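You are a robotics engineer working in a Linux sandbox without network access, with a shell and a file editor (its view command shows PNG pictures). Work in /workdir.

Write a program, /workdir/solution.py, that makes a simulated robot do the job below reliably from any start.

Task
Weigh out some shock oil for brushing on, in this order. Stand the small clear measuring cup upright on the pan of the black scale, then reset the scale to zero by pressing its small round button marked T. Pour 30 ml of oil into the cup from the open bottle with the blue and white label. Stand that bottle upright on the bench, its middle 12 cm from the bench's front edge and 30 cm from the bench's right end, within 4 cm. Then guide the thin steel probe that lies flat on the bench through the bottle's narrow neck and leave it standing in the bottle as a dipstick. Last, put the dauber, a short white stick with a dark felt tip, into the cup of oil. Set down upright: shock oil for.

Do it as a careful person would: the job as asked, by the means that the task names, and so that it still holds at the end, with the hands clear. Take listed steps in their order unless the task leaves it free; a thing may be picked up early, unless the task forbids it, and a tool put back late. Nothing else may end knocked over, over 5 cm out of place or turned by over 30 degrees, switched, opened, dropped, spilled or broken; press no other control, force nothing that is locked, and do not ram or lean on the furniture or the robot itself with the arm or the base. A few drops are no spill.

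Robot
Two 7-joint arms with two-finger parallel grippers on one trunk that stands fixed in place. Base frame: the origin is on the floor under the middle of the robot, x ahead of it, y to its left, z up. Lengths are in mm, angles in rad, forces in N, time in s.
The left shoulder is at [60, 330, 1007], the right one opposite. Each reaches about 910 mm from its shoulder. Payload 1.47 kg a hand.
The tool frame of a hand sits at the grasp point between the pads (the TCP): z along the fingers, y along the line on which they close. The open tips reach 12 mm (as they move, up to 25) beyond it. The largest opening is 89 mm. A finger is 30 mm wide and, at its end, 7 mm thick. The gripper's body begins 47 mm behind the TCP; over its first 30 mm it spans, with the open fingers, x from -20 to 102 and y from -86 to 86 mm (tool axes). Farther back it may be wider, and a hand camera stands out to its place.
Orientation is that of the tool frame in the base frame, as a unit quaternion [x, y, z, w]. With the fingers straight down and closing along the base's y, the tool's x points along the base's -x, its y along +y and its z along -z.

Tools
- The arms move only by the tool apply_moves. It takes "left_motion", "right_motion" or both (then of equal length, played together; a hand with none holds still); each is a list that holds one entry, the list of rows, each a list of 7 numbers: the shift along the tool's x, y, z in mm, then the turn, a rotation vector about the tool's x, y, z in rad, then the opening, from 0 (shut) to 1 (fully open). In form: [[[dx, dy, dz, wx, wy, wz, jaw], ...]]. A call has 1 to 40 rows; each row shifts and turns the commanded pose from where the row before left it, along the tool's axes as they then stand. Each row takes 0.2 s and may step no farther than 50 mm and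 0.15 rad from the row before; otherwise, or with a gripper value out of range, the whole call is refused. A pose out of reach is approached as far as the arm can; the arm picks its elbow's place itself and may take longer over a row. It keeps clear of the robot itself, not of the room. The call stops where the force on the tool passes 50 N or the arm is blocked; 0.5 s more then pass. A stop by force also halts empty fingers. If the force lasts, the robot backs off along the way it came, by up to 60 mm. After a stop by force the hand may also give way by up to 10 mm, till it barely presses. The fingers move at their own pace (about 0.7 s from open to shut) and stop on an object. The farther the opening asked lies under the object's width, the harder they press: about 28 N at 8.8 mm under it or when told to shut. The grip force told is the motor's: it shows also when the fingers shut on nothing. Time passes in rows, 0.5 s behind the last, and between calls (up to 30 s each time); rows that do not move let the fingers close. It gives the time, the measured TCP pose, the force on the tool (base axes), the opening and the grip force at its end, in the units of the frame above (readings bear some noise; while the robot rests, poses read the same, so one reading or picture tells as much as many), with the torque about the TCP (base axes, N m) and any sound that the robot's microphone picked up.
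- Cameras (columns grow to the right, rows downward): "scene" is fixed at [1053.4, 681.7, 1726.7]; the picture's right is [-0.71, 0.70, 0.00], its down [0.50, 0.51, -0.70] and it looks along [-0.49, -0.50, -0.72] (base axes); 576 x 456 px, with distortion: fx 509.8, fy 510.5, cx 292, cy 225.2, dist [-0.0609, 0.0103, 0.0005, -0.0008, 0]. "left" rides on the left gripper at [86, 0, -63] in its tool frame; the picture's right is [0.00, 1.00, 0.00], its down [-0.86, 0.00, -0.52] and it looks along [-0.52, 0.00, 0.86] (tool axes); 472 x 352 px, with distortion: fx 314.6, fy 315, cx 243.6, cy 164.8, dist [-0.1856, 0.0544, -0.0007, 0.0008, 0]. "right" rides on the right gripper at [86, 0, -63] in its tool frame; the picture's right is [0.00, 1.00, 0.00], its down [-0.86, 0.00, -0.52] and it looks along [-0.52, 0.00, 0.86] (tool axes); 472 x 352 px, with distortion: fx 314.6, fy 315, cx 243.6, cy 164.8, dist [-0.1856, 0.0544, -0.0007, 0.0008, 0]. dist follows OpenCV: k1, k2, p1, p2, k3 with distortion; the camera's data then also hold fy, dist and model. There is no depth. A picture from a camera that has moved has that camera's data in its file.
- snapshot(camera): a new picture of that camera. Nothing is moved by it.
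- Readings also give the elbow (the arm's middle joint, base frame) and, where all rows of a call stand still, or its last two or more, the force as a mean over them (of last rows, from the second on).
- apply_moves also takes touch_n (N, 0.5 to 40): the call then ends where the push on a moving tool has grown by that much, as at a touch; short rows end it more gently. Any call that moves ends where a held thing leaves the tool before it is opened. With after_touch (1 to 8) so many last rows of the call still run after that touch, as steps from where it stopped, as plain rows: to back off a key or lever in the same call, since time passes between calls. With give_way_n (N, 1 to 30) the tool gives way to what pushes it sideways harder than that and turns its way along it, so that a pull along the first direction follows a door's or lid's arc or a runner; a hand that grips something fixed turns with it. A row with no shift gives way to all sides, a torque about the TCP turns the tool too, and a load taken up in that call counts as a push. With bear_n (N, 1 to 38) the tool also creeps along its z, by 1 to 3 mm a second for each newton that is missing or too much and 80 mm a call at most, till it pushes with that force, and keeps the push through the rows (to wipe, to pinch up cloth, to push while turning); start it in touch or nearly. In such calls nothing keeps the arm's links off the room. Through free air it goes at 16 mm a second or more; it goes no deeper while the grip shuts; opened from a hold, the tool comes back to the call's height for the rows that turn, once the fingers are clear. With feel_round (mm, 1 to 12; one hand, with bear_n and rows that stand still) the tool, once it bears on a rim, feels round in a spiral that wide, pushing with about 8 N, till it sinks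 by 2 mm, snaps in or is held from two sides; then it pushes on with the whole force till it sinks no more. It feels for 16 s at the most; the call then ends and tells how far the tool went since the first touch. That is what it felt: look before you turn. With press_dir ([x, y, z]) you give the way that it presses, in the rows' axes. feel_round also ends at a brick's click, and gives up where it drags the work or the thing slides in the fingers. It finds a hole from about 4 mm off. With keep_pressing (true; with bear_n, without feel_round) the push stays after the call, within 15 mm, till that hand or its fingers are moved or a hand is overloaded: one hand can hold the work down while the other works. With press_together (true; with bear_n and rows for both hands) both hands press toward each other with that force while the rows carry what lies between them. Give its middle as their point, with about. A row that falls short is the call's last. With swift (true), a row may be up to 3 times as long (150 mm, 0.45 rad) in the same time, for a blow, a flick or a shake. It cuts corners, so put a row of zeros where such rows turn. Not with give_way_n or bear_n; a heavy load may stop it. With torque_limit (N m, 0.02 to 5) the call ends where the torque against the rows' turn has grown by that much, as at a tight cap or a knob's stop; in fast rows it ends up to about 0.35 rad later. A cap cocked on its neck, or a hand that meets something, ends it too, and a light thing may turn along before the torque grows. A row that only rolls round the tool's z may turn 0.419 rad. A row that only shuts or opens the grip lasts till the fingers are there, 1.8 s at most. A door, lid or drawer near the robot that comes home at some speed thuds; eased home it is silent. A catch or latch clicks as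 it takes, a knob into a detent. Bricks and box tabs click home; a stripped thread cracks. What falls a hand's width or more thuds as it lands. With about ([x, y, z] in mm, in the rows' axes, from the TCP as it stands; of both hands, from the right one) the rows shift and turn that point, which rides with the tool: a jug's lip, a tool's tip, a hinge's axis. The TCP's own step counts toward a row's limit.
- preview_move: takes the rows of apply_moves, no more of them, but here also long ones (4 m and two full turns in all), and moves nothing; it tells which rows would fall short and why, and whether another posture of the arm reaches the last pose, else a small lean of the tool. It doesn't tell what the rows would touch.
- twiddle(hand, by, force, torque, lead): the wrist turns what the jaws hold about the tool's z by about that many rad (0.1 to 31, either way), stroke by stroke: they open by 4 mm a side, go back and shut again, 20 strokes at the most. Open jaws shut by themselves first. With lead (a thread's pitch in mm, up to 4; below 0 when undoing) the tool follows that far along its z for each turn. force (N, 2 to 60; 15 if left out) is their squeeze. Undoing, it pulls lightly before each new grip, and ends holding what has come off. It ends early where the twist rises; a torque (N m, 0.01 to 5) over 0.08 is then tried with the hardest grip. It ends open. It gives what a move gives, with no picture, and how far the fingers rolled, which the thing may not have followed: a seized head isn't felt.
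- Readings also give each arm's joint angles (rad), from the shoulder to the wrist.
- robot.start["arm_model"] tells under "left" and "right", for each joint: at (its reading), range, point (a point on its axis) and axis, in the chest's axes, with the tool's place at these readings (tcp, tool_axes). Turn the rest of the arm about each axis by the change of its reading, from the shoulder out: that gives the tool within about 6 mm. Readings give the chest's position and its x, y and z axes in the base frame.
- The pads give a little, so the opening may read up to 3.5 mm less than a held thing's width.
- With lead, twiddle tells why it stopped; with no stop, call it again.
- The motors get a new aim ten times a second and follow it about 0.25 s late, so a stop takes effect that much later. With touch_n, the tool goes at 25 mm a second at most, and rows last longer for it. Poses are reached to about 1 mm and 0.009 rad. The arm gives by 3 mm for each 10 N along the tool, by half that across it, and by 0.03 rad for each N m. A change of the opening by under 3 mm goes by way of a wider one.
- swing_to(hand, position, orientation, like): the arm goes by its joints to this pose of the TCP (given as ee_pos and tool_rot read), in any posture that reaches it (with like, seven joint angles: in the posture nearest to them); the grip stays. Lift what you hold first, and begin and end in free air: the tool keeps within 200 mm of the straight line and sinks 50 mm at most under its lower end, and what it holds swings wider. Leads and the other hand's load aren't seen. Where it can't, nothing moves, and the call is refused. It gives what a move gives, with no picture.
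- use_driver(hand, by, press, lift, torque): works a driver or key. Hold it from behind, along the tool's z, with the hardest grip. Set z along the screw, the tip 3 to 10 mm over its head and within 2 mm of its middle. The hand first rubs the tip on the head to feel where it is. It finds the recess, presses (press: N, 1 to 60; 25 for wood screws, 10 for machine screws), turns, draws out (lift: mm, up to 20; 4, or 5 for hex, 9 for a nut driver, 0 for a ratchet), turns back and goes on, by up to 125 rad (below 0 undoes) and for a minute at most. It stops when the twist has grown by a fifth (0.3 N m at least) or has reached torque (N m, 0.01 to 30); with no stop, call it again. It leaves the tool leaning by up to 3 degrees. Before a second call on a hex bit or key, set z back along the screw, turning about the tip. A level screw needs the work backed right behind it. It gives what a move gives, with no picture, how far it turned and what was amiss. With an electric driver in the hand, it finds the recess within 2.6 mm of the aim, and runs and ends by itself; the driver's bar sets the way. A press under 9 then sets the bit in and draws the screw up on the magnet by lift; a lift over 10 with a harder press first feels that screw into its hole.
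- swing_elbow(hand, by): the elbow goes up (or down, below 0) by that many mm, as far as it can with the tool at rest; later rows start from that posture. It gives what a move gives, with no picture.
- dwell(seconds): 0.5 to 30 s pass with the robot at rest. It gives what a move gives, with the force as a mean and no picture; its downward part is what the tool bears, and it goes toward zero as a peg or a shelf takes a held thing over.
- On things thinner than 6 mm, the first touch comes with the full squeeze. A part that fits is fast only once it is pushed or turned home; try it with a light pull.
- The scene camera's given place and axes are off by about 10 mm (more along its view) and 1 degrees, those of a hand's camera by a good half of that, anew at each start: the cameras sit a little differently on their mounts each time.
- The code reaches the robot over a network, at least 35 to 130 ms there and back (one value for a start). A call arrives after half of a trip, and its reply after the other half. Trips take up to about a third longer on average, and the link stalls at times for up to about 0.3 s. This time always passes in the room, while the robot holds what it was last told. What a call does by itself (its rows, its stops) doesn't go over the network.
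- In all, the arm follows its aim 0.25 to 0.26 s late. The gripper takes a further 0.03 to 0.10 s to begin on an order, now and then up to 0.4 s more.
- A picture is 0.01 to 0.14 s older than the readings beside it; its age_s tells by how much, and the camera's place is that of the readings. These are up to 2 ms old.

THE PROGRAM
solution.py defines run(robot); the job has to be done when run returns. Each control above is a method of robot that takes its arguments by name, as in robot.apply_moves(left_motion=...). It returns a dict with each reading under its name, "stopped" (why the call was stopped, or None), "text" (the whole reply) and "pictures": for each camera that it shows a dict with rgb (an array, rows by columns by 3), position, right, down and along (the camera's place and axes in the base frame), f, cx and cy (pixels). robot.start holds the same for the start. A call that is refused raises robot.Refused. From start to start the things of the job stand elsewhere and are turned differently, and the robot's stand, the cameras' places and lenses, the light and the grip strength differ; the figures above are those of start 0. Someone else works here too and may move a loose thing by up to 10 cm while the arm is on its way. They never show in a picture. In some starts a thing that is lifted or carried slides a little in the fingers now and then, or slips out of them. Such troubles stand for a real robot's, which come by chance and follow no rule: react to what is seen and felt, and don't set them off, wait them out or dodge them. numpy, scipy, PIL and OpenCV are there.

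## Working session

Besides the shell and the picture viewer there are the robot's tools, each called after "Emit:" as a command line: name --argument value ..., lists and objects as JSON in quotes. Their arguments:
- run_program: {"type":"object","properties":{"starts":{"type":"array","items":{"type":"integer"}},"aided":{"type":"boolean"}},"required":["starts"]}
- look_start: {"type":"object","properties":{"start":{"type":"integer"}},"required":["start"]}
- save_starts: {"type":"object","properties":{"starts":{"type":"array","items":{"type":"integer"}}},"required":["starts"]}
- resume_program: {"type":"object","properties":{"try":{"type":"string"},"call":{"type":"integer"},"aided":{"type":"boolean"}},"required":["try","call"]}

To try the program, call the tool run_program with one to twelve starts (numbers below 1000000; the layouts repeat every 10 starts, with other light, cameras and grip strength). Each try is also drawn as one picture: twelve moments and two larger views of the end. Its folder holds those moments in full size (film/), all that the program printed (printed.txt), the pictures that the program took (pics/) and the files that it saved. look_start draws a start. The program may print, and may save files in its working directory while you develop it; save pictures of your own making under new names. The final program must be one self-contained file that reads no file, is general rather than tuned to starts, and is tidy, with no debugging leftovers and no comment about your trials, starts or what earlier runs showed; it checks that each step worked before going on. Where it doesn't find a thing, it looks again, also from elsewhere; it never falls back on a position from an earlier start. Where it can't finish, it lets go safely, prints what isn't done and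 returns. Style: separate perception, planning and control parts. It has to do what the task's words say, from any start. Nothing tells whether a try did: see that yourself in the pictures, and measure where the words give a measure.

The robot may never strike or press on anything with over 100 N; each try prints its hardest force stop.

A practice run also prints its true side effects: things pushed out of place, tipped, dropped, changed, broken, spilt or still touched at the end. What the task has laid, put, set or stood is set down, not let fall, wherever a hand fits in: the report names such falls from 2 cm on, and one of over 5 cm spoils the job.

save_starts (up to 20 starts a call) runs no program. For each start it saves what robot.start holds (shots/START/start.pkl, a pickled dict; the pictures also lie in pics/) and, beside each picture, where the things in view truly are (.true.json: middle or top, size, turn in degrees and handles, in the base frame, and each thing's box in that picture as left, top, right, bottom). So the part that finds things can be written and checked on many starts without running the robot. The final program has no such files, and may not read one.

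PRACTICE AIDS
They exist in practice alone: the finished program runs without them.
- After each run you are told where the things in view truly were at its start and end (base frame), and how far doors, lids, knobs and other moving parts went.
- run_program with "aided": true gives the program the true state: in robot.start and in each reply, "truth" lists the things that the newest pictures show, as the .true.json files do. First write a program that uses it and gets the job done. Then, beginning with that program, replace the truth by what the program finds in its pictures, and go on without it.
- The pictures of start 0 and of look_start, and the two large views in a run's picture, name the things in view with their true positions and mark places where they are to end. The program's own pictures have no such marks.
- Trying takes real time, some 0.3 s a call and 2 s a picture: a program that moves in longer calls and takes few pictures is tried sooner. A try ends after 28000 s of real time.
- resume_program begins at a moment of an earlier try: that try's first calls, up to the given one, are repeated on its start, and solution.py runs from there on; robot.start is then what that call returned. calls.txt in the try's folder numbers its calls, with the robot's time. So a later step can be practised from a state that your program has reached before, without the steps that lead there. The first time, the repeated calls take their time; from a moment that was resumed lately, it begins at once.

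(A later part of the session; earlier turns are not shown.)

```bash
cd /workdir/dev; cat src/30_plan.py
```

```text
# ======================================================================================
# Planning: the arms and the room
# ======================================================================================

class Chain:
    """Kinematics of one arm, from the model that the robot hands out."""

    EASE = np.array([0, 0, 0.4, 0, 0.15, 0, 0.01])  # pull of each joint towards zero
    MARGIN = np.array([0.4] * 6 + [0.14])           # liked distance from each joint's ends

    def __init__(self, model, chest):
        self.points = carry(chest, model["point"])
        self.axes = unit(np.array(model["axis"]) @ chest[:3, :3].T)
        self.at = np.array(model["at"])
        self.low, self.high = np.array(model["range"]).T
        self.tool = chest @ make_pose(model["tcp"], np.array(model["tool_axes"]).T)
        self.shoulder = self.points[0]

    def forward(self, joints):
        """The tool's pose, and a point on and the direction of each joint's axis."""
        rotation, shift = np.eye(3), np.zeros(3)
        points, axes = np.empty((7, 3)), np.empty((7, 3))
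        for i, change in enumerate(joints - self.at):
            points[i], axes[i] = rotation @ self.points[i] + shift, rotation @ self.axes[i]
            rotation = rotation @ turn(self.axes[i] * change)
            shift = points[i] - rotation @ self.points[i]
        return make_pose(shift, rotation) @ self.tool, points, axes

    def solve(self, pose, joints, rounds=10, easing=0):
        """Joint angles for `pose` by the least motion from `joints`, as the arm finds them, or None."""
        for i in range(rounds + easing):
            tool, points, axes = self.forward(joints)
            error = np.r_[(pose[:3, 3] - tool[:3, 3]) / 300, cv2.Rodrigues(pose[:3, :3] @ tool[:3, :3].T)[0].ravel()]
            size = np.linalg.norm(error)
            if size < 3e-3 and i >= easing:
                return joints
            jacobian = np.vstack([np.cross(axes, tool[:3, 3] - points).T / 300, axes.T])
            inverse = jacobian.T @ np.linalg.inv(jacobian @ jacobian.T + (1e-4 + 0.05 * size) * np.eye(6))
            step = inverse @ error
            if i < easing:
                step += self.easing_step(joints, np.linalg.svd(jacobian)[2][-1])
            joints = np.clip(joints + step / max(1.0, 2 * np.abs(step).max()), self.low, self.high)
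        return None

    def easing_step(self, joints, free):
        """A step along `free`, which leaves the tool in place, to less twist and away from the joints' ends."""
        excess = joints - np.clip(joints, self.low + self.MARGIN, self.high - self.MARGIN)
        pull, stiffness = self.EASE * joints + 20 * excess, self.EASE + 20 * (excess != 0)
        return free * np.clip(-0.6 * (free @ pull) / (free ** 2 @ stiffness + 0.05), -0.25, 0.25)

    def easy_postures(self, pose):
        """Joint angles for `pose` with the elbow up and the wrist little twisted: none, one, or one each way round."""
        seed = np.array([0, 0.2, 0, 1.8, 0, 0, 0])
        seed[0] = bearing(pose[:3, 3] - 150 * pose[:3, 2] - self.shoulder) * np.sign(self.axes[0][2])
        for joint, angles in ((5, np.linspace(-1.2, 1.6, 5)), (6, np.linspace(-2.8, 2.8, 7))):
            tries = [np.where(np.arange(7) == joint, angle, seed) for angle in angles]
            column = 2 if joint == 5 else 0
            seed = max(tries, key=lambda joints: self.forward(joints)[0][:3, column] @ pose[:3, column])
        seeds = [seed] + [seed * [1, 1, 1, 1, 1, 1, -1]] * int(abs(seed[6]) > 2.7)
        postures = [self.solve(pose, seed, easing=16) for seed in seeds]
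        return [joints for joints in postures if joints is not None]

    def slack(self, joints):
        """1 if the arm is well away from its joints' ends and from full stretch, down to 0 if it is there."""
        ends = np.minimum(joints - self.low, self.high - joints) / self.MARGIN
        return min(1.0, ends.min(), (joints[3] - 0.5) / 0.5)

    @staticmethod
    def is_folded(joints):
        """True if the wrist bends the hand's camera nearer to the forearm than a swing allows."""
        return -joints[5] * np.cos(joints[6]) > 0.9

    def balls(self, joints):
        """Forearm and wrist as balls (x, y, z, radius) in the base frame."""
        _, points, axes = self.forward(joints)
        forearm = np.linspace(points[3], points[5], 6)
        wrist = points[5] + np.outer([-55, 0, 55], axes[5])
        return np.vstack([np.c_[forearm, np.full(6, 60)], np.c_[wrist, np.full(3, 50)]])


def box_distance(local, half):
    beyond = np.abs(local) - half
    return np.linalg.norm(np.maximum(beyond, 0), axis=1) + np.minimum(beyond.max(axis=1), 0)


class Room:
    """What is known of the bench and the things on it."""

    def __init__(self):
        self.scale = None  # frame in the middle of the scale's display
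        self.bench = None  # frame at the front right corner of the bench top: x inwards, y to the left
        self.things = {}  # Thing -> pose, for the things that no hand holds
        self.clutter = BOTTLE.height  # height kept free everywhere; lowered once the things are found

    @property
    def top(self):
        return self.scale[2, 3] - SCALE_HEIGHT

    def work_area(self, step):
        """A grid on the part of the bench top where the things may be."""
        return level_grid(self.scale, np.arange(-50.0, 306, step), np.arange(-490.0, 680, step)) - SCALE_HEIGHT * UP

    def by_scale(self, points):
        return (points - self.scale[:3, 3]) @ self.scale[:3, :3]

    def on_scale(self, points):
        return np.all(np.abs(self.by_scale(points) - SCALE_MIDDLE)[..., :2] < SCALE_HALF[:2], axis=-1)

    def grounded(self, points):
        """The points, put down on the scale or on the bench."""
        return points * [1, 1, 0] + (self.top + SCALE_HEIGHT * self.on_scale(points))[..., None] * UP

    def distance(self, points, skip, clutter):
        """Distance of each point from the nearest obstacle."""
        local = self.by_scale(points)
        above = points[:, 2] - self.top - clutter
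        if self.bench is not None:
            in_front = (self.bench[:3, 3] - points) @ self.bench[:3, 0] - 10
            above = np.where(in_front > 0, np.hypot(in_front, np.maximum(above, 0)), above)
        spans = [above, box_distance(local - SCALE_MIDDLE, SCALE_HALF),
                 box_distance(local - [1000 + CROWDED_FROM, 0, 0], [1000, 2000, 140])]
        spans += [thing.distance(pose, points) for thing, pose in self.things.items() if thing not in skip]
        return np.min(spans, axis=0)


class Cloud:
    """An obstacle made of balls."""

    def __init__(self, balls):
        self.radii, self.tree = np.append(balls[:, 3], 0), cKDTree(balls[:, :3])

    def distance(self, points):
        spans, nearest = self.tree.query(points, k=4, distance_upper_bound=200)
        return (spans - self.radii[nearest]).min(axis=1)


@dataclass
class Load:
    thing: Thing
    grip: "Grip"
    pose: np.ndarray    # of the thing in the tool frame
    origin: np.ndarray  # the pose that it was taken from

    def tool_pose(self, pose):
        """Where the tool must be for the thing to be at `pose`."""
        return pose @ np.linalg.inv(self.pose)

    def stays_upright(self):
        return self.thing in (CUP, BOTTLE) and is_upright(self.origin)

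    def spills(self, tool):
        return self.thing is BOTTLE and (tool @ self.pose)[2, 2] < -0.06

    def slide(self):
        """How far the thing has slid from where the pads took it."""
        return np.linalg.norm(carry(self.pose, self.grip.height * UP) - self.grip.pad)


@dataclass
class Way:
    """Straight moves through `corners`, as simulated."""
    corners: list
    first_joints: np.ndarray
    joints: np.ndarray
    clearance: float
    slack: float
    pour: "Pour" = None  # if the way is that of a pour

    @property
    def merit(self):
        return min(self.clearance, 20) / 20 + self.slack


@dataclass(frozen=True)
class Mover:
    """Checks the moves of one arm while the other one rests."""
    chain: Chain
    room: Room
    other: Cloud
    gap: float
    load: Load
    clutter: float
    skip: tuple = ()  # things that the hand may come close to
    into: tuple = ()  # things that only the load may come close to

    def but(self, **changes):
        return replace(self, **changes)

    def balls(self, pose, joints):
        """Hand, arm and load as balls in the base frame."""
        hand = hand_balls(round(self.gap))
        balls = [np.c_[carry(pose, hand[:, :3]), hand[:, 3]]]
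        if joints is not None:
            balls.append(self.chain.balls(joints))
        if self.load is not None:
            balls.append(np.pad(carry(pose @ self.load.pose, self.load.thing.skin()), ((0, 0), (0, 1))))
        return np.vstack(balls)

    def clearance(self, pose, joints):
        """Least distance from the room and, less a margin, from the other arm; there is none where oil would spill."""
        if self.load and self.load.spills(pose) and CUP not in self.into:
            return -100.0
        balls = self.balls(pose, joints)
        own = len(balls) - (len(self.load.thing.skin()) if self.load else 0)
        sparse = np.vstack([balls[::7], balls[balls[:, 3] > 20]])
        spans = [self.room.distance(balls[:own, :3], self.skip, self.clutter) - balls[:own, 3],
                 self.other.distance(sparse[:, :3]) - sparse[:, 3] - 20]
        if self.load:
            spans.append(self.room.distance(balls[own:, :3], self.skip + self.into, self.clutter))
        return np.concatenate(spans).min()

    def follow(self, joints, start, corners, least=-np.inf):
        """The way through `corners`, or None if the arm cannot keep to it with `least` clearance."""
        first_joints, clearance, slack = joints, np.inf, np.inf
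        for before, goal in zip([start] + corners, corners):
            for pose in steps_between(before, goal, 20, 0.09):
                previous, joints = joints, self.chain.solve(pose, joints)
                if joints is None or np.abs(joints - previous).max() > 0.4:
                    return None
                clearance = min(clearance, self.clearance(pose, joints))
                slack = min(slack, self.chain.slack(joints))
                if clearance < least:
                    return None
        return Way(corners, first_joints, joints, clearance, slack)

    def easy_ways(self, corners, least):
        """The clear ways through `corners` that begin at the first one in an easy posture."""
        if self.clearance(corners[0], None) < least:
            return []
        ways = [self.follow(joints, corners[0], corners, least) for joints in self.chain.easy_postures(corners[0])]
        return [way for way in ways if way and way.slack > 0.25]

    def route(self, joints, start, goal):
        """The lowest clear way to `goal`, or None."""
        wanted = min(22, self.clearance(start, joints) - 1.5, max(self.clearance(goal, None) - 1.5, 3))
        ends = np.array([start[2, 3], goal[2, 3]])
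        lifts = [(0, 0)] + [ends.max() + rise - ends for rise in (0, 30, 60, 100, 150)] + [(80, 0), (0, 80)]
        for lift in lifts:
            corners = [shifted(pose, rise * UP) for pose, rise in zip((start, goal), lift) if rise > 1] + [goal]
            way = self.follow(joints, start, corners, wanted)
            if way and way.slack > min(0.2, self.chain.slack(joints) - 0.05):
                return way
        return None

    def swept(self, joints, corners):
        """Balls that fill the space which arm, hand and load take at `corners`."""
        balls = []
        for pose in corners:
            posture = self.chain.solve(pose, joints, rounds=30)
            joints = joints if posture is None else posture
            balls.append(self.balls(pose, joints))
        return np.vstack(balls)

    def can_swing(self, joints, goal_joints):
        """True if the move by the joints stays clear of everything and within what the robot allows."""
        between = np.linspace(joints, goal_joints, 16)
        poses = [self.chain.forward(angles)[0] for angles in between]
        path = np.array(poses)[:, :3, 3]
        bulge = cKDTree(np.linspace(path[0], path[-1], 50)).query(path)[0].max()
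        sag = path[[0, -1], 2].min() - path[:, 2].min()
        return (bulge < 180 and sag < 40 and not any(map(Chain.is_folded, between))
                and all(clearance > 45 for clearance in map(self.clearance, poses, between)))

    def glide(self, rise, descent):
        """The tool's way in a swing between the ends of two ways, as straight moves, or None."""
        count = int(np.abs(descent.joints - rise.joints).max() / 0.15) + 2
        corners = [self.chain.forward(joints)[0] for joints in np.linspace(rise.joints, descent.joints, count)[1:-1]]
        return self.follow(rise.joints, rise.corners[-1], corners + descent.corners, least=30)

    def ways_out(self, joints, pose):
        """Straight ways from `pose` to places in free air where a swing can begin or end, the shortest first."""
        home = -heading(bearing(pose[:3, 3] - self.chain.shoulder))
        least = min(20, self.clearance(pose, joints) - 1.5)
        changes = itertools.product((200, 270), (0, 110), (0, 0.4, -0.4, 0.8))
        for height, back, dip in sorted(changes, key=lambda change: np.abs(change) @ [1, 0.8, 150]):
            out = shifted(pose, max(20, self.room.top + height - pose[2, 3]) * UP + back * home)
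            way = self.follow(joints, pose, [out @ make_pose(np.zeros(3), turn([0, -dip, 0]))], least)
            if way and way.slack > min(0.2, self.chain.slack(joints) - 0.05) and not Chain.is_folded(way.joints):
                yield way

    def sees(self, eye, targets):
        """True if neither the other arm nor a thing is between `eye` and the targets."""
        lines = np.linspace(eye[None], targets + 30 * unit(eye - targets), 30).reshape(-1, 3)
        spans = [thing.distance(pose, lines) for thing, pose in self.room.things.items() if thing not in self.skip]
        return np.min(spans + [self.other.distance(lines) - 4]) > 2
```

```bash
cd /workdir/dev; cat src/32_steps.py src/40_control.py
```

```text
# ======================================================================================
# Planning: travel, looks, grasps, set-downs and the pour
# ======================================================================================

@dataclass
class Swing:
    """A move by the joints."""
    pose: np.ndarray
    joints: np.ndarray


def plan_travel(mover, joints, start, way, may_swing=True):
    """Ways and swings that bring the arm to the beginning of `way`, able to go along it, or None."""
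    goal = way.corners[0]

    def leads_on(approach):
        onward = approach and mover.follow(approach.joints, approach.corners[-1], way.corners)
        return onward and onward.slack > 0.2

    def detours(*counts):
        for count in counts:
            yield from itertools.product(itertools.islice(mover.ways_out(joints, start), count),
                                         itertools.islice(mover.ways_out(way.first_joints, goal), count))

    direct = mover.route(joints, start, goal)
    straight = [direct] if leads_on(direct) else None
    if mover.load and mover.load.stays_upright() or straight and np.abs(direct.joints - way.first_joints).max() < 0.45:
        return straight
    for rise, descent in detours(1, 4, 16) if may_swing else ():
        if mover.can_swing(rise.joints, descent.joints):
            return [rise, Swing(descent.corners[0], descent.joints), replace(way, corners=[goal])]
    for rise, descent in () if straight else detours(3):
        if leads_on(glide := mover.glide(rise, descent)):
            return [rise, glide, replace(way, corners=[goal])]
    return straight


@dataclass(frozen=True)
class Look:
    """A wish for a picture. Angles are degrees; the yaw counts from the arm's own direction."""
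    yaw: float
    pitch: float
    distance: float
    roll: float = 0.0
    spot: tuple = (0.0, -0.15)  # where the target is to show: tangents to the right and down


def plan_looks(mover, camera, target, wish, spread):
    """Places from which `camera` sees the points `target + spread`, the nearest to `wish` first."""
    outward = bearing(target - mover.chain.shoulder)
    changes = itertools.product((0, -15, 15, -30, 30, -50, 50), (0, 12, -10, 25), (0, 35, 70, 120))
    for yaw, pitch, farther in sorted(changes, key=lambda change: np.abs(change) @ [1, 1.1, 0.45]):
        axes = tool_axes(outward + np.radians(wish.yaw + yaw), *np.radians([wish.pitch + pitch, wish.roll]))
        sight = carry(camera, (wish.distance + farther) * unit([*wish.spot, 1]))
        pose = make_pose(target - axes @ sight, axes)
        if mover.sees(carry(pose, camera[:3, 3]), target + spread):
            yield from mover.easy_ways([pose], least=22)


@dataclass(frozen=True)
class Grip:
    """How a thing is taken."""
    height: float       # on the thing's axis
    pad: tuple          # the point of the tool frame that is put there
    pitches: tuple      # degrees by which the fingers point towards the thing's foot, the best first
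    gap: float          # for the approach
    opening: float      # asked for while holding
    width: float        # that the fingers read while holding
    release: float      # opening that sets the thing free
    short: float = 0.0  # the hand stops this much too high and feels for the bench from there
    lean: float = 0.0   # the thing is set down leaning away from the hand, which keeps the wrist high


STANDING_GRIPS = {
    CUP: Grip(47, (0, 0, 0), (65, 75, 55, 85), 76, 42, 47.5, 70),
    BOTTLE: Grip(46, (0, 0, 0), (27, 35, 45), 80, 20, 34.7, 70),
    DAUBER: Grip(60, (-7, 0, 18.5), (68, 58, 78, 48), 50, 0, 10.5, 30),
}
LYING_GRIPS = {
    CUP: Grip(40, (0, 0, 12), (35, 45), 76, 41, 46, 70),
    BOTTLE: Grip(50, (0, 0, 15), (27, 35), 66, 20, 34.7, 66),
    DAUBER: Grip(60, (-9, 0, 19), (0,), 36, 0, 10.5, 30, short=5, lean=0.24),
    PROBE: Grip(122, (0, 0, 22), (0,), 34, 0, 6.7, 30, short=5),
}
TURNING_GRIPS = {thing: replace(grip, pitches=(0, -25, 25, -45), short=2.2 * grip.short)
                 for thing, grip in LYING_GRIPS.items()}  # these serve only to turn a lying thing round
LIFT = 45.0  # how far a thing is raised before it is carried off


def grip_for(thing, pose):
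    return (STANDING_GRIPS if is_upright(pose) else LYING_GRIPS)[thing]


def best_first(rated):
    return [choice for _, choice in sorted(rated, key=rating_of)]


def approach_start(grasp, room):
    """Where the hand waits, above all things, before it goes down to `grasp`."""
    dip = min(np.pi / 2, np.arcsin(-np.clip(grasp[2, 2], -1, 1)) + np.radians(25))
    rise = room.top + BOTTLE.height + 50 - grasp[2, 3]
    return shifted(grasp, max(rise, 50) * (UP - heading(bearing(grasp[:3, 2])) / np.tan(dip)))


def grasp_pose(thing, pose, yaw, degrees):
    """For a standing thing `yaw` is that of the hand; for a lying one it tells how far askew the hand is."""
    axes = tool_axes(0, np.radians(degrees))
    axes = turn(yaw * UP) @ (axes if is_upright(pose) else pose[:3, :3] @ axes)
    grip = grip_for(thing, pose)
    return make_pose(carry(pose, grip.height * UP) - axes @ grip.pad, axes)


def plan_grasps(mover, thing, grip, plan_onward):
    """Clear ways down to grasps, the best first, from which the arm can go on as `plan_onward` wants."""
    pose = mover.room.things[thing]
    reaching = mover.but(gap=grip.gap, clutter=0, skip=(thing,))
    if is_upright(pose):
        outward = bearing(pose[:3, 3] - mover.chain.shoulder)
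        yaws = [(outward + aside, 0.15 * aside ** 2) for aside in np.radians(np.arange(-105, 106, 15))]
    else:
        yaws = [(askew, 2 * abs(askew)) for askew in np.radians([0, -4, 4, -8, 8])]
    rated = []
    for rank, pitch in enumerate(grip.pitches):
        held = centred(np.linalg.inv(grasp_pose(thing, pose, yaws[0][0], pitch)) @ pose)
        loaded = mover.but(gap=grip.width, load=Load(thing, grip, held, pose), skip=(thing,))
        onward = plan_onward(loaded)[:6]
        for yaw, against in yaws if onward else ():
            grasp = shifted(grasp_pose(thing, pose, yaw, pitch), grip.short * UP)
            start = approach_start(grasp, mover.room)
            ways = reaching.easy_ways([start, grasp], least=4)
            if not ways and not is_upright(pose):
                ways = reaching.easy_ways([part_way(start, grasp, 0.55), grasp], least=4)
            for way in ways:
                cost = 0.12 * rank + against + 0.2 * abs(way.joints[2]) - way.merit - onward[0].slack
                rated.append((cost, (way, loaded, onward)))
    for way, loaded, onward in best_first(rated):
        lifted = shifted(way.corners[-1], LIFT * UP)
        lift = loaded.follow(way.joints, way.corners[-1], [lifted])
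        if lift and any(plan_travel(loaded, lift.joints, lifted, each) for each in onward):
            yield way


def centred(pose):
    """A thing's pose in the tool frame once the pads have closed on it: its axis lies midway between them."""
    axis = unit(pose[:3, 2] * [1, 0, 1])
    return make_pose(pose[:3, 3] * [1, 0, 1], np.column_stack([np.cross([0, -1, 0], axis), [0, -1, 0], axis]))


def upright(load, foot, yaw):
    """Tool pose that holds the load upright on `foot`, with the hand turned to `yaw`."""
    pose = load.tool_pose(np.eye(4))
    pose = make_pose(np.zeros(3), turn(-load.grip.lean * pose[:3, 1])) @ pose
    return make_pose(foot, turn((yaw - tool_yaw(pose)) * UP)) @ pose


def plan_set_downs(mover, foot, hover, into=()):
    """Clear ways on which the load goes down by `hover` to `foot` and the hand withdraws, the best first."""
    outward = bearing(foot - mover.chain.shoulder)
    level_hand = abs(mover.load.pose[2, 2]) < 0.25
    favoured = -1.3 * np.sign(mover.chain.shoulder[1]) if level_hand else 0  # a level hand comes from the side
    below = mover.but(load=None, gap=mover.load.grip.release, clutter=0, skip=mover.skip + into)
    rated = []
    for aside in np.radians(np.arange(-90, 91, 15)):
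        goal = upright(mover.load, foot, outward + aside)
        for way in below.easy_ways([shifted(goal, hover * UP), goal, withdrawn(goal, mover.room)], least=4):
            rated.append((0.3 * (aside - favoured) ** 2 - way.merit, way))
    return best_first(rated)


def plan_lay_downs(mover):
    """Clear ways down to where the load can lie well apart, with its top rather towards the arm, the best first."""
    room, load = mover.room, mover.load
    others = np.array([pose[:3, 3] for thing, pose in room.things.items() if thing is not load.thing])
    rated = []
    for aside, spin in itertools.product((190, 260, 330, 400), np.radians([0, -40, 40, -80, 80])):
        spot = carry(room.scale, [35, np.sign(mover.chain.shoulder[1]) * aside, 0])
        place = [*spot[:2], bearing(mover.chain.shoulder - spot) + spin]
        goal = load.tool_pose(lying(room, load.thing, np.array([place]))[0])
        space = min(np.linalg.norm(others - spot, axis=1).min(), 160)
        for way in mover.but(clutter=-20).easy_ways([shifted(goal, LIFT * UP), goal], least=4):
            rated.append((0.3 * spin ** 2 - space / 50 - way.slack, way))
    return best_first(rated)


def withdrawn(pose, room):
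    """Where the open hand goes when it has let go at `pose`."""
    return shifted(pose, -60 * pose[:3, 2]) if pose[2, 2] > -0.2 else approach_start(pose, room)


def plan_presses(mover, button):
    """Clear ways on which the shut fingers come straight down to just above `button`, the best first."""
    outward = bearing(button - mover.chain.shoulder)
    rated = []
    for aside in np.radians(np.arange(-60, 61, 15)):
        close = make_pose(button + (finger_reach(0) + 5) * UP, tool_axes(outward + aside, np.pi / 2))
        for way in mover.but(gap=0, clutter=0).easy_ways([shifted(close, 70 * UP), close], least=4):
            rated.append((0.15 * aside ** 2 - way.merit, way))
    return best_first(rated)


@dataclass(frozen=True)
class Pour:
    """The bottle tilts towards `azimuth`, from an upright pose with the hand turned to `yaw`."""
    azimuth: float
    yaw: float

    STEEPEST = 104.0  # degrees of tilt

    def pose(self, load, cup, degrees):
        """Tool pose that holds the bottle's lip over the cup."""
        tilt, forward = np.radians(degrees), heading(self.azimuth)
        above = np.interp(degrees, (0, 20, 40, 55, 70, 85, 100), (92, 80, 62, 40, 22, 15, 11))
        short = np.interp(degrees, (0, 20, 40, 55, 70, 100), (58, 42, 26, 14, 9, 6))
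        lip = cup[:3, 3] + (CUP.height + above) * UP - short * forward
        standing = upright(load, -BOTTLE.height * UP - BOTTLE.radius(BOTTLE.height) * forward, self.yaw)
        return make_pose(lip, turn(tilt * np.cross(UP, forward))) @ standing

    def sweep(self, load, cup, first=0.0, last=STEEPEST, step=8.0):
        count = int(np.ceil(abs(last - first) / step)) + 1
        return [self.pose(load, cup, degrees) for degrees in np.linspace(first, last, count)]


def plan_pours(mover):
    """Clear ways through a whole pour, the best first."""
    cup = mover.room.things[CUP]
    outward = bearing(cup[:3, 3] - mover.chain.shoulder)
    inward = -np.sign(mover.chain.shoulder[1])
    rated = []
    for aside, across in itertools.product(np.radians([-20, -5, 10, 25, 40, 55]), np.radians([30, 45, 60, 75])):
        pour = Pour(outward + inward * (aside + across), outward + inward * aside)
        for way in mover.but(into=(CUP,), clutter=10).easy_ways(pour.sweep(mover.load, cup), least=10):
            rated.append((0.2 * (aside - 0.5) ** 2 + 0.4 * (across - 0.9) ** 2 - way.merit, replace(way, pour=pour)))
    return best_first(rated)


# ======================================================================================
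# Control: one arm
# ======================================================================================

class Arm:
    """One arm: its readings, its commanded pose and its moves."""

    def __init__(self, robot, side, readings):
        self.robot, self.side, self.readings = robot, side, readings
        chest = make_pose(readings["chest position"], np.array(readings["chest axes"]).T)
        self.chain = Chain(readings["arm_model"][side], chest)
        self.camera = np.linalg.inv(self.pose) @ View(readings["pictures"][side]).pose  # in the tool frame
        self.mount = np.zeros(6)
        self.balance = white_balance(readings["pictures"][side])
        self.aim = self.pose
        self.opening = FULL_GAP
        self.load = None

    @property
    def pose(self):
        rotation = Rotation.from_quat(self.readings[self.side + "_tool_rot"]).as_matrix()
        return make_pose(self.readings[self.side + "_ee_pos"], rotation)

    @property
    def joints(self):
        return np.array(self.readings[self.side + "_joint angles"])

    @property
    def gap(self):
        return self.readings[self.side + "_finger_gap"]

    def balls(self):
        hand = hand_balls(round(self.gap))
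        return np.vstack([np.c_[carry(self.pose, hand[:, :3]), hand[:, 3]], self.chain.balls(self.joints)])

    def is_at(self, pose, distance=6.0, angle=0.04):
        return (np.linalg.norm(self.pose[:3, 3] - pose[:3, 3]) < distance
                and np.linalg.norm(turn_between(self.pose, pose)) < angle)

    def play(self, poses, **options):
        """One row for each pose. Returns why the arm stopped early, or None."""
        for first in range(0, len(poses), 40):
            some = poses[first:first + 40]
            rows = [[*(start[:3, :3].T @ (goal - start)[:3, 3]).tolist(), *turn_between(start, goal).tolist(),
                     self.opening / FULL_GAP] for start, goal in zip([self.aim] + some, some)]
            reply = self.robot.apply_moves(**{self.side + "_motion": [rows]}, **options)
            self.aim = some[-1]
            self.readings.update(reply)
            if reply["stopped"] or not self.is_at(self.aim):
                self.aim = self.pose
                return reply["stopped"] or "it fell short"
        return None

    def move(self, *goals, step=45.0, angle=0.14, **options):
        """Straight moves through `goals`, with a gentle start and end."""
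        poses, start = [], self.aim
        for goal in goals:
            poses += steps_between(start, goal, step, angle)
            start = goal
        first, before_last = poses[0], ([self.aim] + poses)[-2]
        poses[-1:] = [part_way(before_last, poses[-1], 0.7), poses[-1], poses[-1]]
        if len(poses) > 3:
            poses.insert(0, part_way(self.aim, first, 0.3))
        self.pass_through(poses, **options)

    def pass_through(self, poses, **options):
        stop = self.play(poses, **options)
        if stop:
            raise Trouble(f"the {self.side} arm stopped: {stop}")

    def rise(self, height):
        if height > 1:
            self.move(shifted(self.aim, height * UP), step=15)

    def take(self, leg):
        """Follow a planned way or swing; False if a swing does not come off."""
        if isinstance(leg, Swing):
            return self.swing(leg.pose, leg.joints)
        self.move(*leg.corners, **({"step": 32, "angle": 0.1} if self.load else {}))
        return True

    def trim(self, goal, tolerance=0.8):
        """Take out what the arm's friction left of the way to `goal`."""
        for _ in range(2):
            error = goal[:3, 3] - self.pose[:3, 3]
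            if not tolerance < np.linalg.norm(error) < 6:
                break
            self.play([shifted(self.aim, 0.7 * error)])

    def touch(self, direction, distance, force=2.5, step=1.0):
        """Creep along `direction`; True if something was met within `distance`."""
        goal = shifted(self.aim, distance * direction)
        return self.play(steps_between(self.aim, goal, step, 1), touch_n=force) is not None

    def swing(self, pose, joints):
        """Move by the joints; False if the robot declines, or takes another posture."""
        try:
            reply = self.robot.swing_to(hand=self.side, position=pose[:3, 3].tolist(), like=joints.tolist(),
                                        orientation=Rotation.from_matrix(pose[:3, :3]).as_quat().tolist())
        except self.robot.Refused:
            return False
        self.readings.update(reply)
        self.aim = pose if self.is_at(pose) else self.pose
        if reply["stopped"]:
            raise Trouble(f"the {self.side} arm stopped: {reply['stopped']}")
        return self.is_at(pose) and np.abs(self.joints - joints).max() < 0.6

    def set_opening(self, opening):
        self.opening = float(opening)
        self.play([self.aim])

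    def check_grip(self):
        if abs(self.gap - self.load.grip.width) > 2 + 0.06 * self.load.grip.width:
            raise Trouble(f"the {self.load.thing.name} is not held well")

    def wait(self, seconds):
        self.readings.update(self.robot.dwell(seconds=seconds))
```

```bash
cd /workdir/dev; cat src/50_skills.py src/60_job.py
```

```text
# ======================================================================================
# Control: skills that join perception, planning and the arms
# ======================================================================================

CALIBRATION_LOOKS = (
    Look(0, 32, 290), Look(25, 35, 250, 50, (0.25, -0.2)), Look(-25, 35, 250, -50, (-0.25, -0.2)),
    Look(0, 8, 270, 0, (0.3, -0.35)), Look(0, 58, 245, 0, (0.0, 0.25)), Look(-35, 25, 260, 20, (-0.4, -0.25)),
    Look(35, 25, 260, -20, (0.4, -0.1)), Look(15, 15, 260, 35), Look(-15, 15, 260, -35))
SURVEY_LOOKS = (Look(0, 25, 340), Look(35, 25, 320), Look(-35, 35, 340))
SURVEY_PLACES = ((100, 440, 0), (100, 230, 0), (60, -330, 0))  # in the scale's frame; the last is by the corner
DISPLAY_LOOKS = (Look(15, 20, 210, 0, (0.0, 0.08)), Look(-5, 28, 230, 0, (0.0, 0.08)), Look(35, 28, 230, 0, (0.0, 0)))
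DISPLAY_CORNERS = np.array([[x, y, 0] for x in (-14, 14) for y in (-32, 0, 32)])


class Worker:
    """The robot at the bench."""

    def __init__(self, robot):
        self.robot = robot
        self.readings = dict(robot.start)
        self.arms = [Arm(robot, side, self.readings) for side in HANDS]
        self.room = Room()
        self.tare = 0  # grams that the scale leaves out
        self.oil = 0   # grams in the cup, as last read

    # ---- getting about

    def other(self, arm):
        return self.arms[1 - self.arms.index(arm)]

    def nearest(self, point):
        return min(self.arms, key=lambda arm: np.linalg.norm(point - arm.chain.shoulder))

    def mover(self, arm):
        other = self.other(arm)
        resting = Mover(other.chain, self.room, None, other.gap, other.load, 0).balls(other.pose, other.joints)
        gap = arm.gap if arm.load else max(arm.gap, arm.opening)
        return Mover(arm.chain, self.room, Cloud(resting), gap, arm.load, self.room.clutter)

    def travel(self, arm, ways, purpose):
        """Go to the beginning of the first of `ways` that can be reached, and return that way."""
        for way in itertools.islice(ways, 12):
            for may_swing in (True, False):
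                legs = plan_travel(self.mover(arm), arm.joints, arm.aim, way, may_swing)
                if legs is None:
                    break
                if all(arm.take(leg) for leg in legs):
                    return way
        raise Trouble(f"the {arm.side} arm has no clear way to {purpose}")

    def park(self):
        """Bring the empty hands to their rests, high above the bench's front edge."""
        for arm in sorted(self.arms, key=lambda arm: -arm.pose[2, 3]):
            outside = np.sign(arm.chain.shoulder[1]) * 50
            rests = [make_pose([*arm.chain.shoulder[:2] + [ahead, outside], self.room.top + 260], tool_axes(0, 1.0))
                     for ahead in (360, 420)]
            if not arm.load and not any(arm.is_at(rest, 20) for rest in rests):
                mover = self.mover(arm)
                self.travel(arm, (way for rest in rests for way in mover.easy_ways([rest], least=20)), "its rest")

    # ---- looking

    def view(self, arm):
        picture = self.robot.snapshot(camera=arm.side)["pictures"][arm.side]
        return View(picture, arm.mount, arm.balance).behind(np.vstack([each.balls() for each in self.arms]))

    def look(self, arm, target, wish, spread=np.zeros((1, 3)), **changes):
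        arm.opening = FULL_GAP
        self.travel(arm, plan_looks(self.mover(arm).but(**changes), arm.camera, target, wish, spread), "a look")
        return self.view(arm)

    def first_views(self):
        """The pictures at hand, then others for which the hands only turn where they are."""
        yield from (View(self.readings["pictures"][name]) for name in ("right", "left", "scene"))
        for inwards, arm in itertools.product((0.0, 0.5), self.arms):
            arm.move(make_pose(arm.aim[:3, 3], tool_axes(-inwards * np.sign(arm.chain.shoulder[1]), 0.7)))
            yield self.view(arm)

    def find_scale(self):
        """Find the scale; its display, seen from several sides, also tells how each hand's camera really sits."""
        lowest_hand = min(arm.pose[2, 3] for arm in self.arms)
        sightings = (find_display(view, (lowest_hand - 500, lowest_hand - 80)) for view in self.first_views())
        sighting = next(filter(None, sightings), None)
        if sighting is None:
            raise Trouble("the scale was not found")
        self.room.scale = sighting.frame
        frames = []
        for arm in reversed(self.arms):
            self.park()
            frames.append(self.calibrate(arm))
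        self.room.scale = part_way(*frames, 0.5)

    def calibrate(self, arm):
        sightings = []
        for wish in CALIBRATION_LOOKS:
            height = self.room.scale[2, 3]
            sighting = find_display(self.look(arm, self.room.scale[:3, 3], wish), (height - 120, height + 80))
            sightings += [sighting] if sighting else []
            if len(sightings) >= 3:
                self.room.scale, mount, misfit = fit_scale(sightings, self.room.scale)
                if len(sightings) >= 6 and misfit < 0.6:
                    arm.mount = mount
                    return self.room.scale
        raise Trouble(f"the {arm.side} camera could not be checked against the scale")

    def survey(self):
        """Look over the bench, from other sides too if need be, and note where the things are."""
        room, views, found = self.room, [], {}
        room.clutter = BOTTLE.height
        for wish, leniency in zip(SURVEY_LOOKS, (1.0, 0.9, 0.8)):
            views += [self.look(self.nearest(target), target, wish) for target in carry(room.scale, SURVEY_PLACES)]
            if room.bench is None:
                room.bench = find_bench(views[-1], room)
            views.append(self.look_at_scale(self.arms[1]))
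            burden = self.tare + read_scale(views[-1], room.scale)
            self.park()
            if burden > 3:
                views.append(self.look_at_scale(self.arms[0]))
                self.park()
            weighed = {CUP: burden > 3, DAUBER: burden > CUP_GRAMS + self.oil + 3}
            for thing in (thing for thing in THINGS if thing not in found):
                pose = find_thing(thing, views, room, found, weighed.get(thing, False), leniency)
                if pose is not None:
                    found[thing] = room.things[thing] = pose
            if len(found) == len(THINGS) and room.bench is not None:
                room.clutter = CLUTTER_HEIGHT
                return
        missing = next((thing.name for thing in THINGS if thing not in found), "corner of the bench")
        raise Trouble(f"the {missing} was not found")

    def look_at_scale(self, arm, **changes):
        """A view in which the display can be read. The scale's place is corrected if it has been moved."""
        for wish in DISPLAY_LOOKS:
            view = self.look(arm, self.room.scale[:3, 3], wish, DISPLAY_CORNERS, **changes)
            if read_scale(view, self.room.scale) is not None:
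                return view
            sighting = find_display(view, self.room.scale[2, 3] + np.array([-30, 30]))
            if sighting:
                level = shifted(sighting.frame, (self.room.scale - sighting.frame)[2, 3] * UP)
                self.room.scale = fit_scale([sighting], level, view.mount)[0]
        raise Trouble("the scale's display cannot be read")

    def confirm(self, thing, views):
        """Make sure that a thing is where it is thought to be, and measure its pose anew."""
        before, pose = self.room.things[thing], track_thing(thing, views, self.room, self.room.things[thing])
        if pose is None or np.linalg.norm(pose[:3, 3] - before[:3, 3]) > 12:
            raise Trouble(f"the {thing.name} is not where it was")
        self.room.things[thing] = pose

    def confirm_seated(self, thing, views):
        """Make sure that the probe stands in the bottle, or the dauber in the cup."""
        holder = SEATS[thing][0]
        self.room.things.pop(thing)
        self.confirm(holder, views)
        pose = find_seated(thing, views, self.room.things)
        if pose is None:
            raise Trouble(f"the {thing.name} does not show in the {holder.name}")
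        self.room.things[thing] = pose

    # ---- handling

    def pick(self, thing, plan_onward):
        """Take a thing and lift it, in a grasp that suits what `plan_onward` wants next. Returns the arm."""
        pose = self.room.things[thing]
        arm, grip = self.nearest(pose[:3, 3]), grip_for(thing, pose)
        if not is_upright(pose) and not any(plan_grasps(self.mover(arm), thing, grip, plan_onward)):
            self.take_up(arm, thing, TURNING_GRIPS[thing], plan_lay_downs)
            arm.load.origin = self.bring(arm, plan_lay_downs).corners[-1] @ arm.load.pose
            self.put_back(arm)
        self.take_up(arm, thing, grip, plan_onward)
        return arm

    def take_up(self, arm, thing, grip, plan_onward):
        arm.opening = grip.gap
        way = self.travel(arm, plan_grasps(self.mover(arm), thing, grip, plan_onward), f"the {thing.name}")
        self.reach_for(arm, thing, grip, *way.corners)
        if grip.short:
            if not arm.touch(-UP, grip.short + 7):
                raise Trouble(f"the fingers did not meet the bench beside the {thing.name}")
            above_bench = shifted(arm.pose, 1.0 * UP)
            arm.move(above_bench)
            arm.trim(above_bench, 0.5)
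        arm.set_opening(grip.opening)
        held = centred(np.linalg.inv(arm.pose) @ self.room.things.pop(thing))
        arm.load = Load(thing, grip, held, arm.pose @ held)
        arm.check_grip()
        arm.move(shifted(arm.aim, LIFT * UP), step=15)
        self.check_load(arm, [self.view(arm)] if thing in (CUP, BOTTLE) else [])

    def reach_for(self, arm, thing, grip, start, grasp):
        """Go down to `grasp` in stages, and follow what the hand's camera shows at each."""
        planned = carry(self.room.things[thing], grip.height * UP)
        for share in (0.55, 1, 1):
            self.confirm(thing, [self.view(arm)])
            shift = carry(self.room.things[thing], grip.height * UP) - planned
            goal = shifted(part_way(start, grasp, share), shift)
            if share < 1:
                arm.move(goal, step=25)
            elif not arm.is_at(goal, 1.5):
                arm.move(goal, step=10, touch_n=6)

    def check_load(self, arm, views):
        """Make sure that the load is still well held, and measure in the views how it sits."""
        arm.check_grip()
        load = arm.load
        pose = track_held(load.thing, views, arm.pose, load.pose) if views else load.pose
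        if pose is None:
            raise Trouble(f"the {load.thing.name} does not show in the fingers")
        load.pose = pose
        if load.slide() > 14:
            raise Trouble(f"the {load.thing.name} has slid in the fingers")

    def bring(self, arm, plan):
        """Carry the load to the beginning of the best way that `plan` gives, and return that way."""
        way = self.travel(arm, plan(self.mover(arm)), f"the place for the {arm.load.thing.name}")
        arm.check_grip()
        return way

    def stand(self, arm, foot, hover=7.0):
        """Lower the load, by feel for the last stretch, until it stands on `foot`."""
        above = upright(arm.load, foot + hover * UP, tool_yaw(arm.aim))
        arm.move(above, step=10, touch_n=3)
        arm.trim(above)
        if not arm.touch(-UP, hover + 10):
            raise Trouble(f"the {arm.load.thing.name} met nothing to stand on")
        arm.check_grip()

    def let_go(self, arm):
        load, arm.load = arm.load, None
        self.room.things[load.thing] = arm.pose @ load.pose
        arm.set_opening(load.grip.release)
        arm.move(withdrawn(arm.aim, self.room), step=15)

    def free_hands(self):
        """After a mishap: put back what is held, and lift the hands clear of all things."""
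        for arm in self.arms:
            if arm.load and arm.gap > arm.opening + 1.5:
                self.put_back(arm)
            elif arm.load:
                arm.load = None
                arm.set_opening(0.9 * FULL_GAP)
            arm.rise(self.room.top + BOTTLE.height + 50 - arm.pose[2, 3])

    def put_back(self, arm):
        load = arm.load
        goal = load.tool_pose(load.origin)
        if np.linalg.norm((goal - arm.pose)[:2, 3]) > 15 or np.linalg.norm(turn_between(arm.pose, goal)) > 0.4:
            mover = self.mover(arm).but(clutter=-CLUTTER_HEIGHT)
            arm.rise(next((rise for rise in range(0, 130, 10)
                           if mover.clearance(shifted(arm.pose, rise * UP), None) > 12), 0))
            self.bring(arm, lambda mover: mover.easy_ways([shifted(goal, LIFT * UP)], least=4))
        arm.move(shifted(goal, max(0, arm.pose[2, 3] - goal[2, 3]) * UP), step=5, angle=0.05)
        arm.touch(-UP, arm.pose[2, 3] - goal[2, 3] + 15, step=1.5)
        self.let_go(arm)


# ======================================================================================
# The job
# ======================================================================================

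OIL_GRAMS = 30 * 0.97         # 30 ml of silicone shock oil
BOTTLE_PLACE = (120, 300, 0)  # from the bench's front edge and from its right end
NECK_LOOKS = (Look(-15, 30, 200), Look(20, 30, 200))
CUP_LOOK = Look(15, 10, 230)
MOST_MISHAPS = 10
MOST_REPEATS = 3              # of one and the same mishap


class Job(Worker):

    def __init__(self, robot):
        super().__init__(robot)
        self.calibrated = self.zeroed = False

    def steps_left(self):
        """The steps that are not done, in their order, by what is known of the room."""
        room = self.room

        def stands(thing, frame, reach, place=(0, 0, 0)):
            pose = room.things.get(thing)
            return (pose is not None and frame is not None and is_upright(pose)
                    and np.linalg.norm((pose[:3, 3] - carry(frame, place))[:2]) < reach)

        steps = ((self.stand_cup_on_pan, stands(CUP, room.scale, 30, PAN)),
                 (self.reset_scale, self.zeroed),
                 (self.pour_oil, self.has_enough_oil()),
                 (self.stand_bottle, stands(BOTTLE, room.bench, 25, BOTTLE_PLACE)),
                 (self.stand_probe_in_bottle, stands(PROBE, room.things.get(BOTTLE), 45)),
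                 (self.put_dauber_in_cup, stands(DAUBER, room.things.get(CUP), 14)))
        return [step for step, done in steps if not done]

    def has_enough_oil(self):
        return self.oil > OIL_GRAMS - 2

    def work(self):
        """Do the steps that are left; each ends with a check of its outcome."""
        if not self.calibrated:
            self.find_scale()
            self.calibrated = True
        self.survey()
        while steps := self.steps_left():
            steps[0]()
            if steps[0] in self.steps_left():
                raise Trouble(f"this step did not work: {describe(steps[0])}")
            self.park()

    def wind_up(self):
        if self.room.scale is not None:
            self.free_hands()
            self.park()

    def stand_cup_on_pan(self):
        pan = carry(self.room.scale, PAN)
        plan = functools.partial(plan_set_downs, foot=pan, hover=30)
        arm = self.pick(CUP, plan)
        self.bring(arm, plan)
        self.check_load(arm, [self.view(arm)])
        self.stand(arm, pan)
        self.let_go(arm)
        self.zeroed = self.oil > 0
        self.park()
        self.confirm(CUP, [self.look_at_scale(self.nearest(carry(self.room.scale, TARE_BUTTON)))])

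    def reset_scale(self):
        button = carry(self.room.scale, TARE_BUTTON)
        arm = self.nearest(button)
        arm.opening = 0.0
        start, close = self.travel(arm, plan_presses(self.mover(arm), button), "the tare button").corners
        arm.move(close, step=20)
        arm.trim(close)
        self.tare = CUP_GRAMS
        pressed = arm.touch(-UP, 12, force=5)
        arm.move(start, step=20)
        view = self.look_at_scale(arm)
        self.confirm(CUP, [view])
        self.zeroed = pressed and read_scale(view, self.room.scale) == 0

    def pour_oil(self):
        if not is_upright(self.room.things[BOTTLE]):
            self.stand_bottle()
        arm = self.pick(BOTTLE, plan_pours)
        watcher = self.other(arm)
        way = self.bring(arm, plan_pours)
        swept = Cloud(self.mover(arm).swept(arm.joints, way.corners))
        view = self.look_at_scale(watcher, other=swept)
        for _ in range(4):
            self.confirm(CUP, [view])
            self.check_load(arm, [self.view(arm), view])
            self.tilt_bottle(arm, watcher, way.pour)
            arm.wait(1.5)
            view = self.view(watcher)
            if read_scale(view, self.room.scale) is None:
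                view = self.look_at_scale(watcher, other=swept)
            self.oil = read_scale(view, self.room.scale)
            if self.has_enough_oil():
                break

    def tilt_bottle(self, arm, watcher, pour):
        """Tilt steadily until the scale shows enough oil or something is amiss, and come back upright."""
        cup, tilt = self.room.things[CUP], 60.0
        arm.move(*pour.sweep(arm.load, cup, 0, tilt))
        try:
            self.check_load(arm, [self.view(arm), self.view(watcher)])
            lip = carry(arm.load.pose, BOTTLE.height * UP)
            while tilt < min(pour.STEEPEST, 93 + 0.4 * self.oil):  # beyond this the oil is not reaching the scale
                held = track_held(BOTTLE, [self.view(arm)], arm.pose, arm.load.pose)
                grams = read_scale(self.view(watcher), self.room.scale)
                if held is None or np.linalg.norm(carry(held, BOTTLE.height * UP) - lip) > 8 or grams is None:
                    break
                self.oil = grams
                if grams + 1 > OIL_GRAMS - 0.5:  # about a gram is still on its way
                    break
                tilt += 2.0 if grams == 0 and tilt < 72 else 1.0 if grams < 15 else 0.6
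                arm.pass_through([pour.pose(arm.load, cup, tilt)])
        finally:
            arm.move(*pour.sweep(arm.load, cup, tilt, 0, 6)[1:])

    def stand_bottle(self):
        place = carry(self.room.bench, BOTTLE_PLACE)
        plan = functools.partial(plan_set_downs, foot=place, hover=45)
        arm = next((arm for arm in self.arms if arm.load), None) or self.pick(BOTTLE, plan)
        self.bring(arm, plan)
        self.check_load(arm, [self.view(arm)])
        self.stand(arm, place)
        self.let_go(arm)
        self.confirm(BOTTLE, [self.view(arm)])

    def stand_probe_in_bottle(self):
        def inside(height):
            return self.room.things[BOTTLE][:3, 3] + (3 + height) * UP

        plan = functools.partial(plan_set_downs, foot=inside(0), hover=125, into=(BOTTLE,))
        arm = self.pick(PROBE, plan)
        watcher = self.other(arm)
        self.bring(arm, plan)
        spread = np.outer([-30, 0, 50], UP)
        views = [self.look(watcher, inside(110), wish, spread, skip=(BOTTLE,)) for wish in reversed(NECK_LOOKS)]
        self.confirm(BOTTLE, views)
        self.check_load(arm, views)
        for height in (BOTTLE.height + 5, BOTTLE.height - 23):
            goal = upright(arm.load, inside(height), tool_yaw(arm.aim))
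            arm.move(goal, step=4, touch_n=2.5)
            arm.trim(goal)
        self.stand(arm, inside(0))
        self.let_go(arm)
        self.confirm_seated(PROBE, [self.view(watcher)])

    def put_dauber_in_cup(self):
        def inside(height):
            return self.room.things[CUP][:3, 3] + (2 + height) * UP

        plan = functools.partial(plan_set_downs, foot=inside(0), hover=70, into=(CUP,))
        arm = self.pick(DAUBER, plan)
        watcher = self.other(arm)
        self.bring(arm, plan)
        view = self.look(watcher, inside(50), CUP_LOOK, np.outer([-40, 0, 50], UP), skip=(CUP,))
        self.confirm(CUP, [view])
        self.check_load(arm, [view, self.view(arm)])
        arm.move(upright(arm.load, inside(CUP.height + 10), tool_yaw(arm.aim)), step=10)
        self.stand(arm, inside(0))
        self.let_go(arm)
        self.park()
        view = self.look_at_scale(watcher)
        self.confirm_seated(DAUBER, [view])
        if read_scale(view, self.room.scale) < self.oil + 3:
            raise Trouble("the dauber's weight does not show on the scale")


def describe(step):
    return step.__name__.replace("_", " ")


def run(robot):
    job, mishaps = Job(robot), []
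    for _ in range(MOST_MISHAPS + 2):
        try:
            job.wind_up()
            if len(mishaps) <= MOST_MISHAPS and all(mishaps.count(each) < MOST_REPEATS for each in mishaps):
                job.work()
            break
        except (Trouble, robot.Refused) as trouble:
            mishaps.append(str(trouble))
            print(f"Mishap: {trouble}.")
    left = job.steps_left()
    print(f"Not done: {', '.join(map(describe, left))}." if left else f"Done, with {job.oil} g of oil in the cup.")
```

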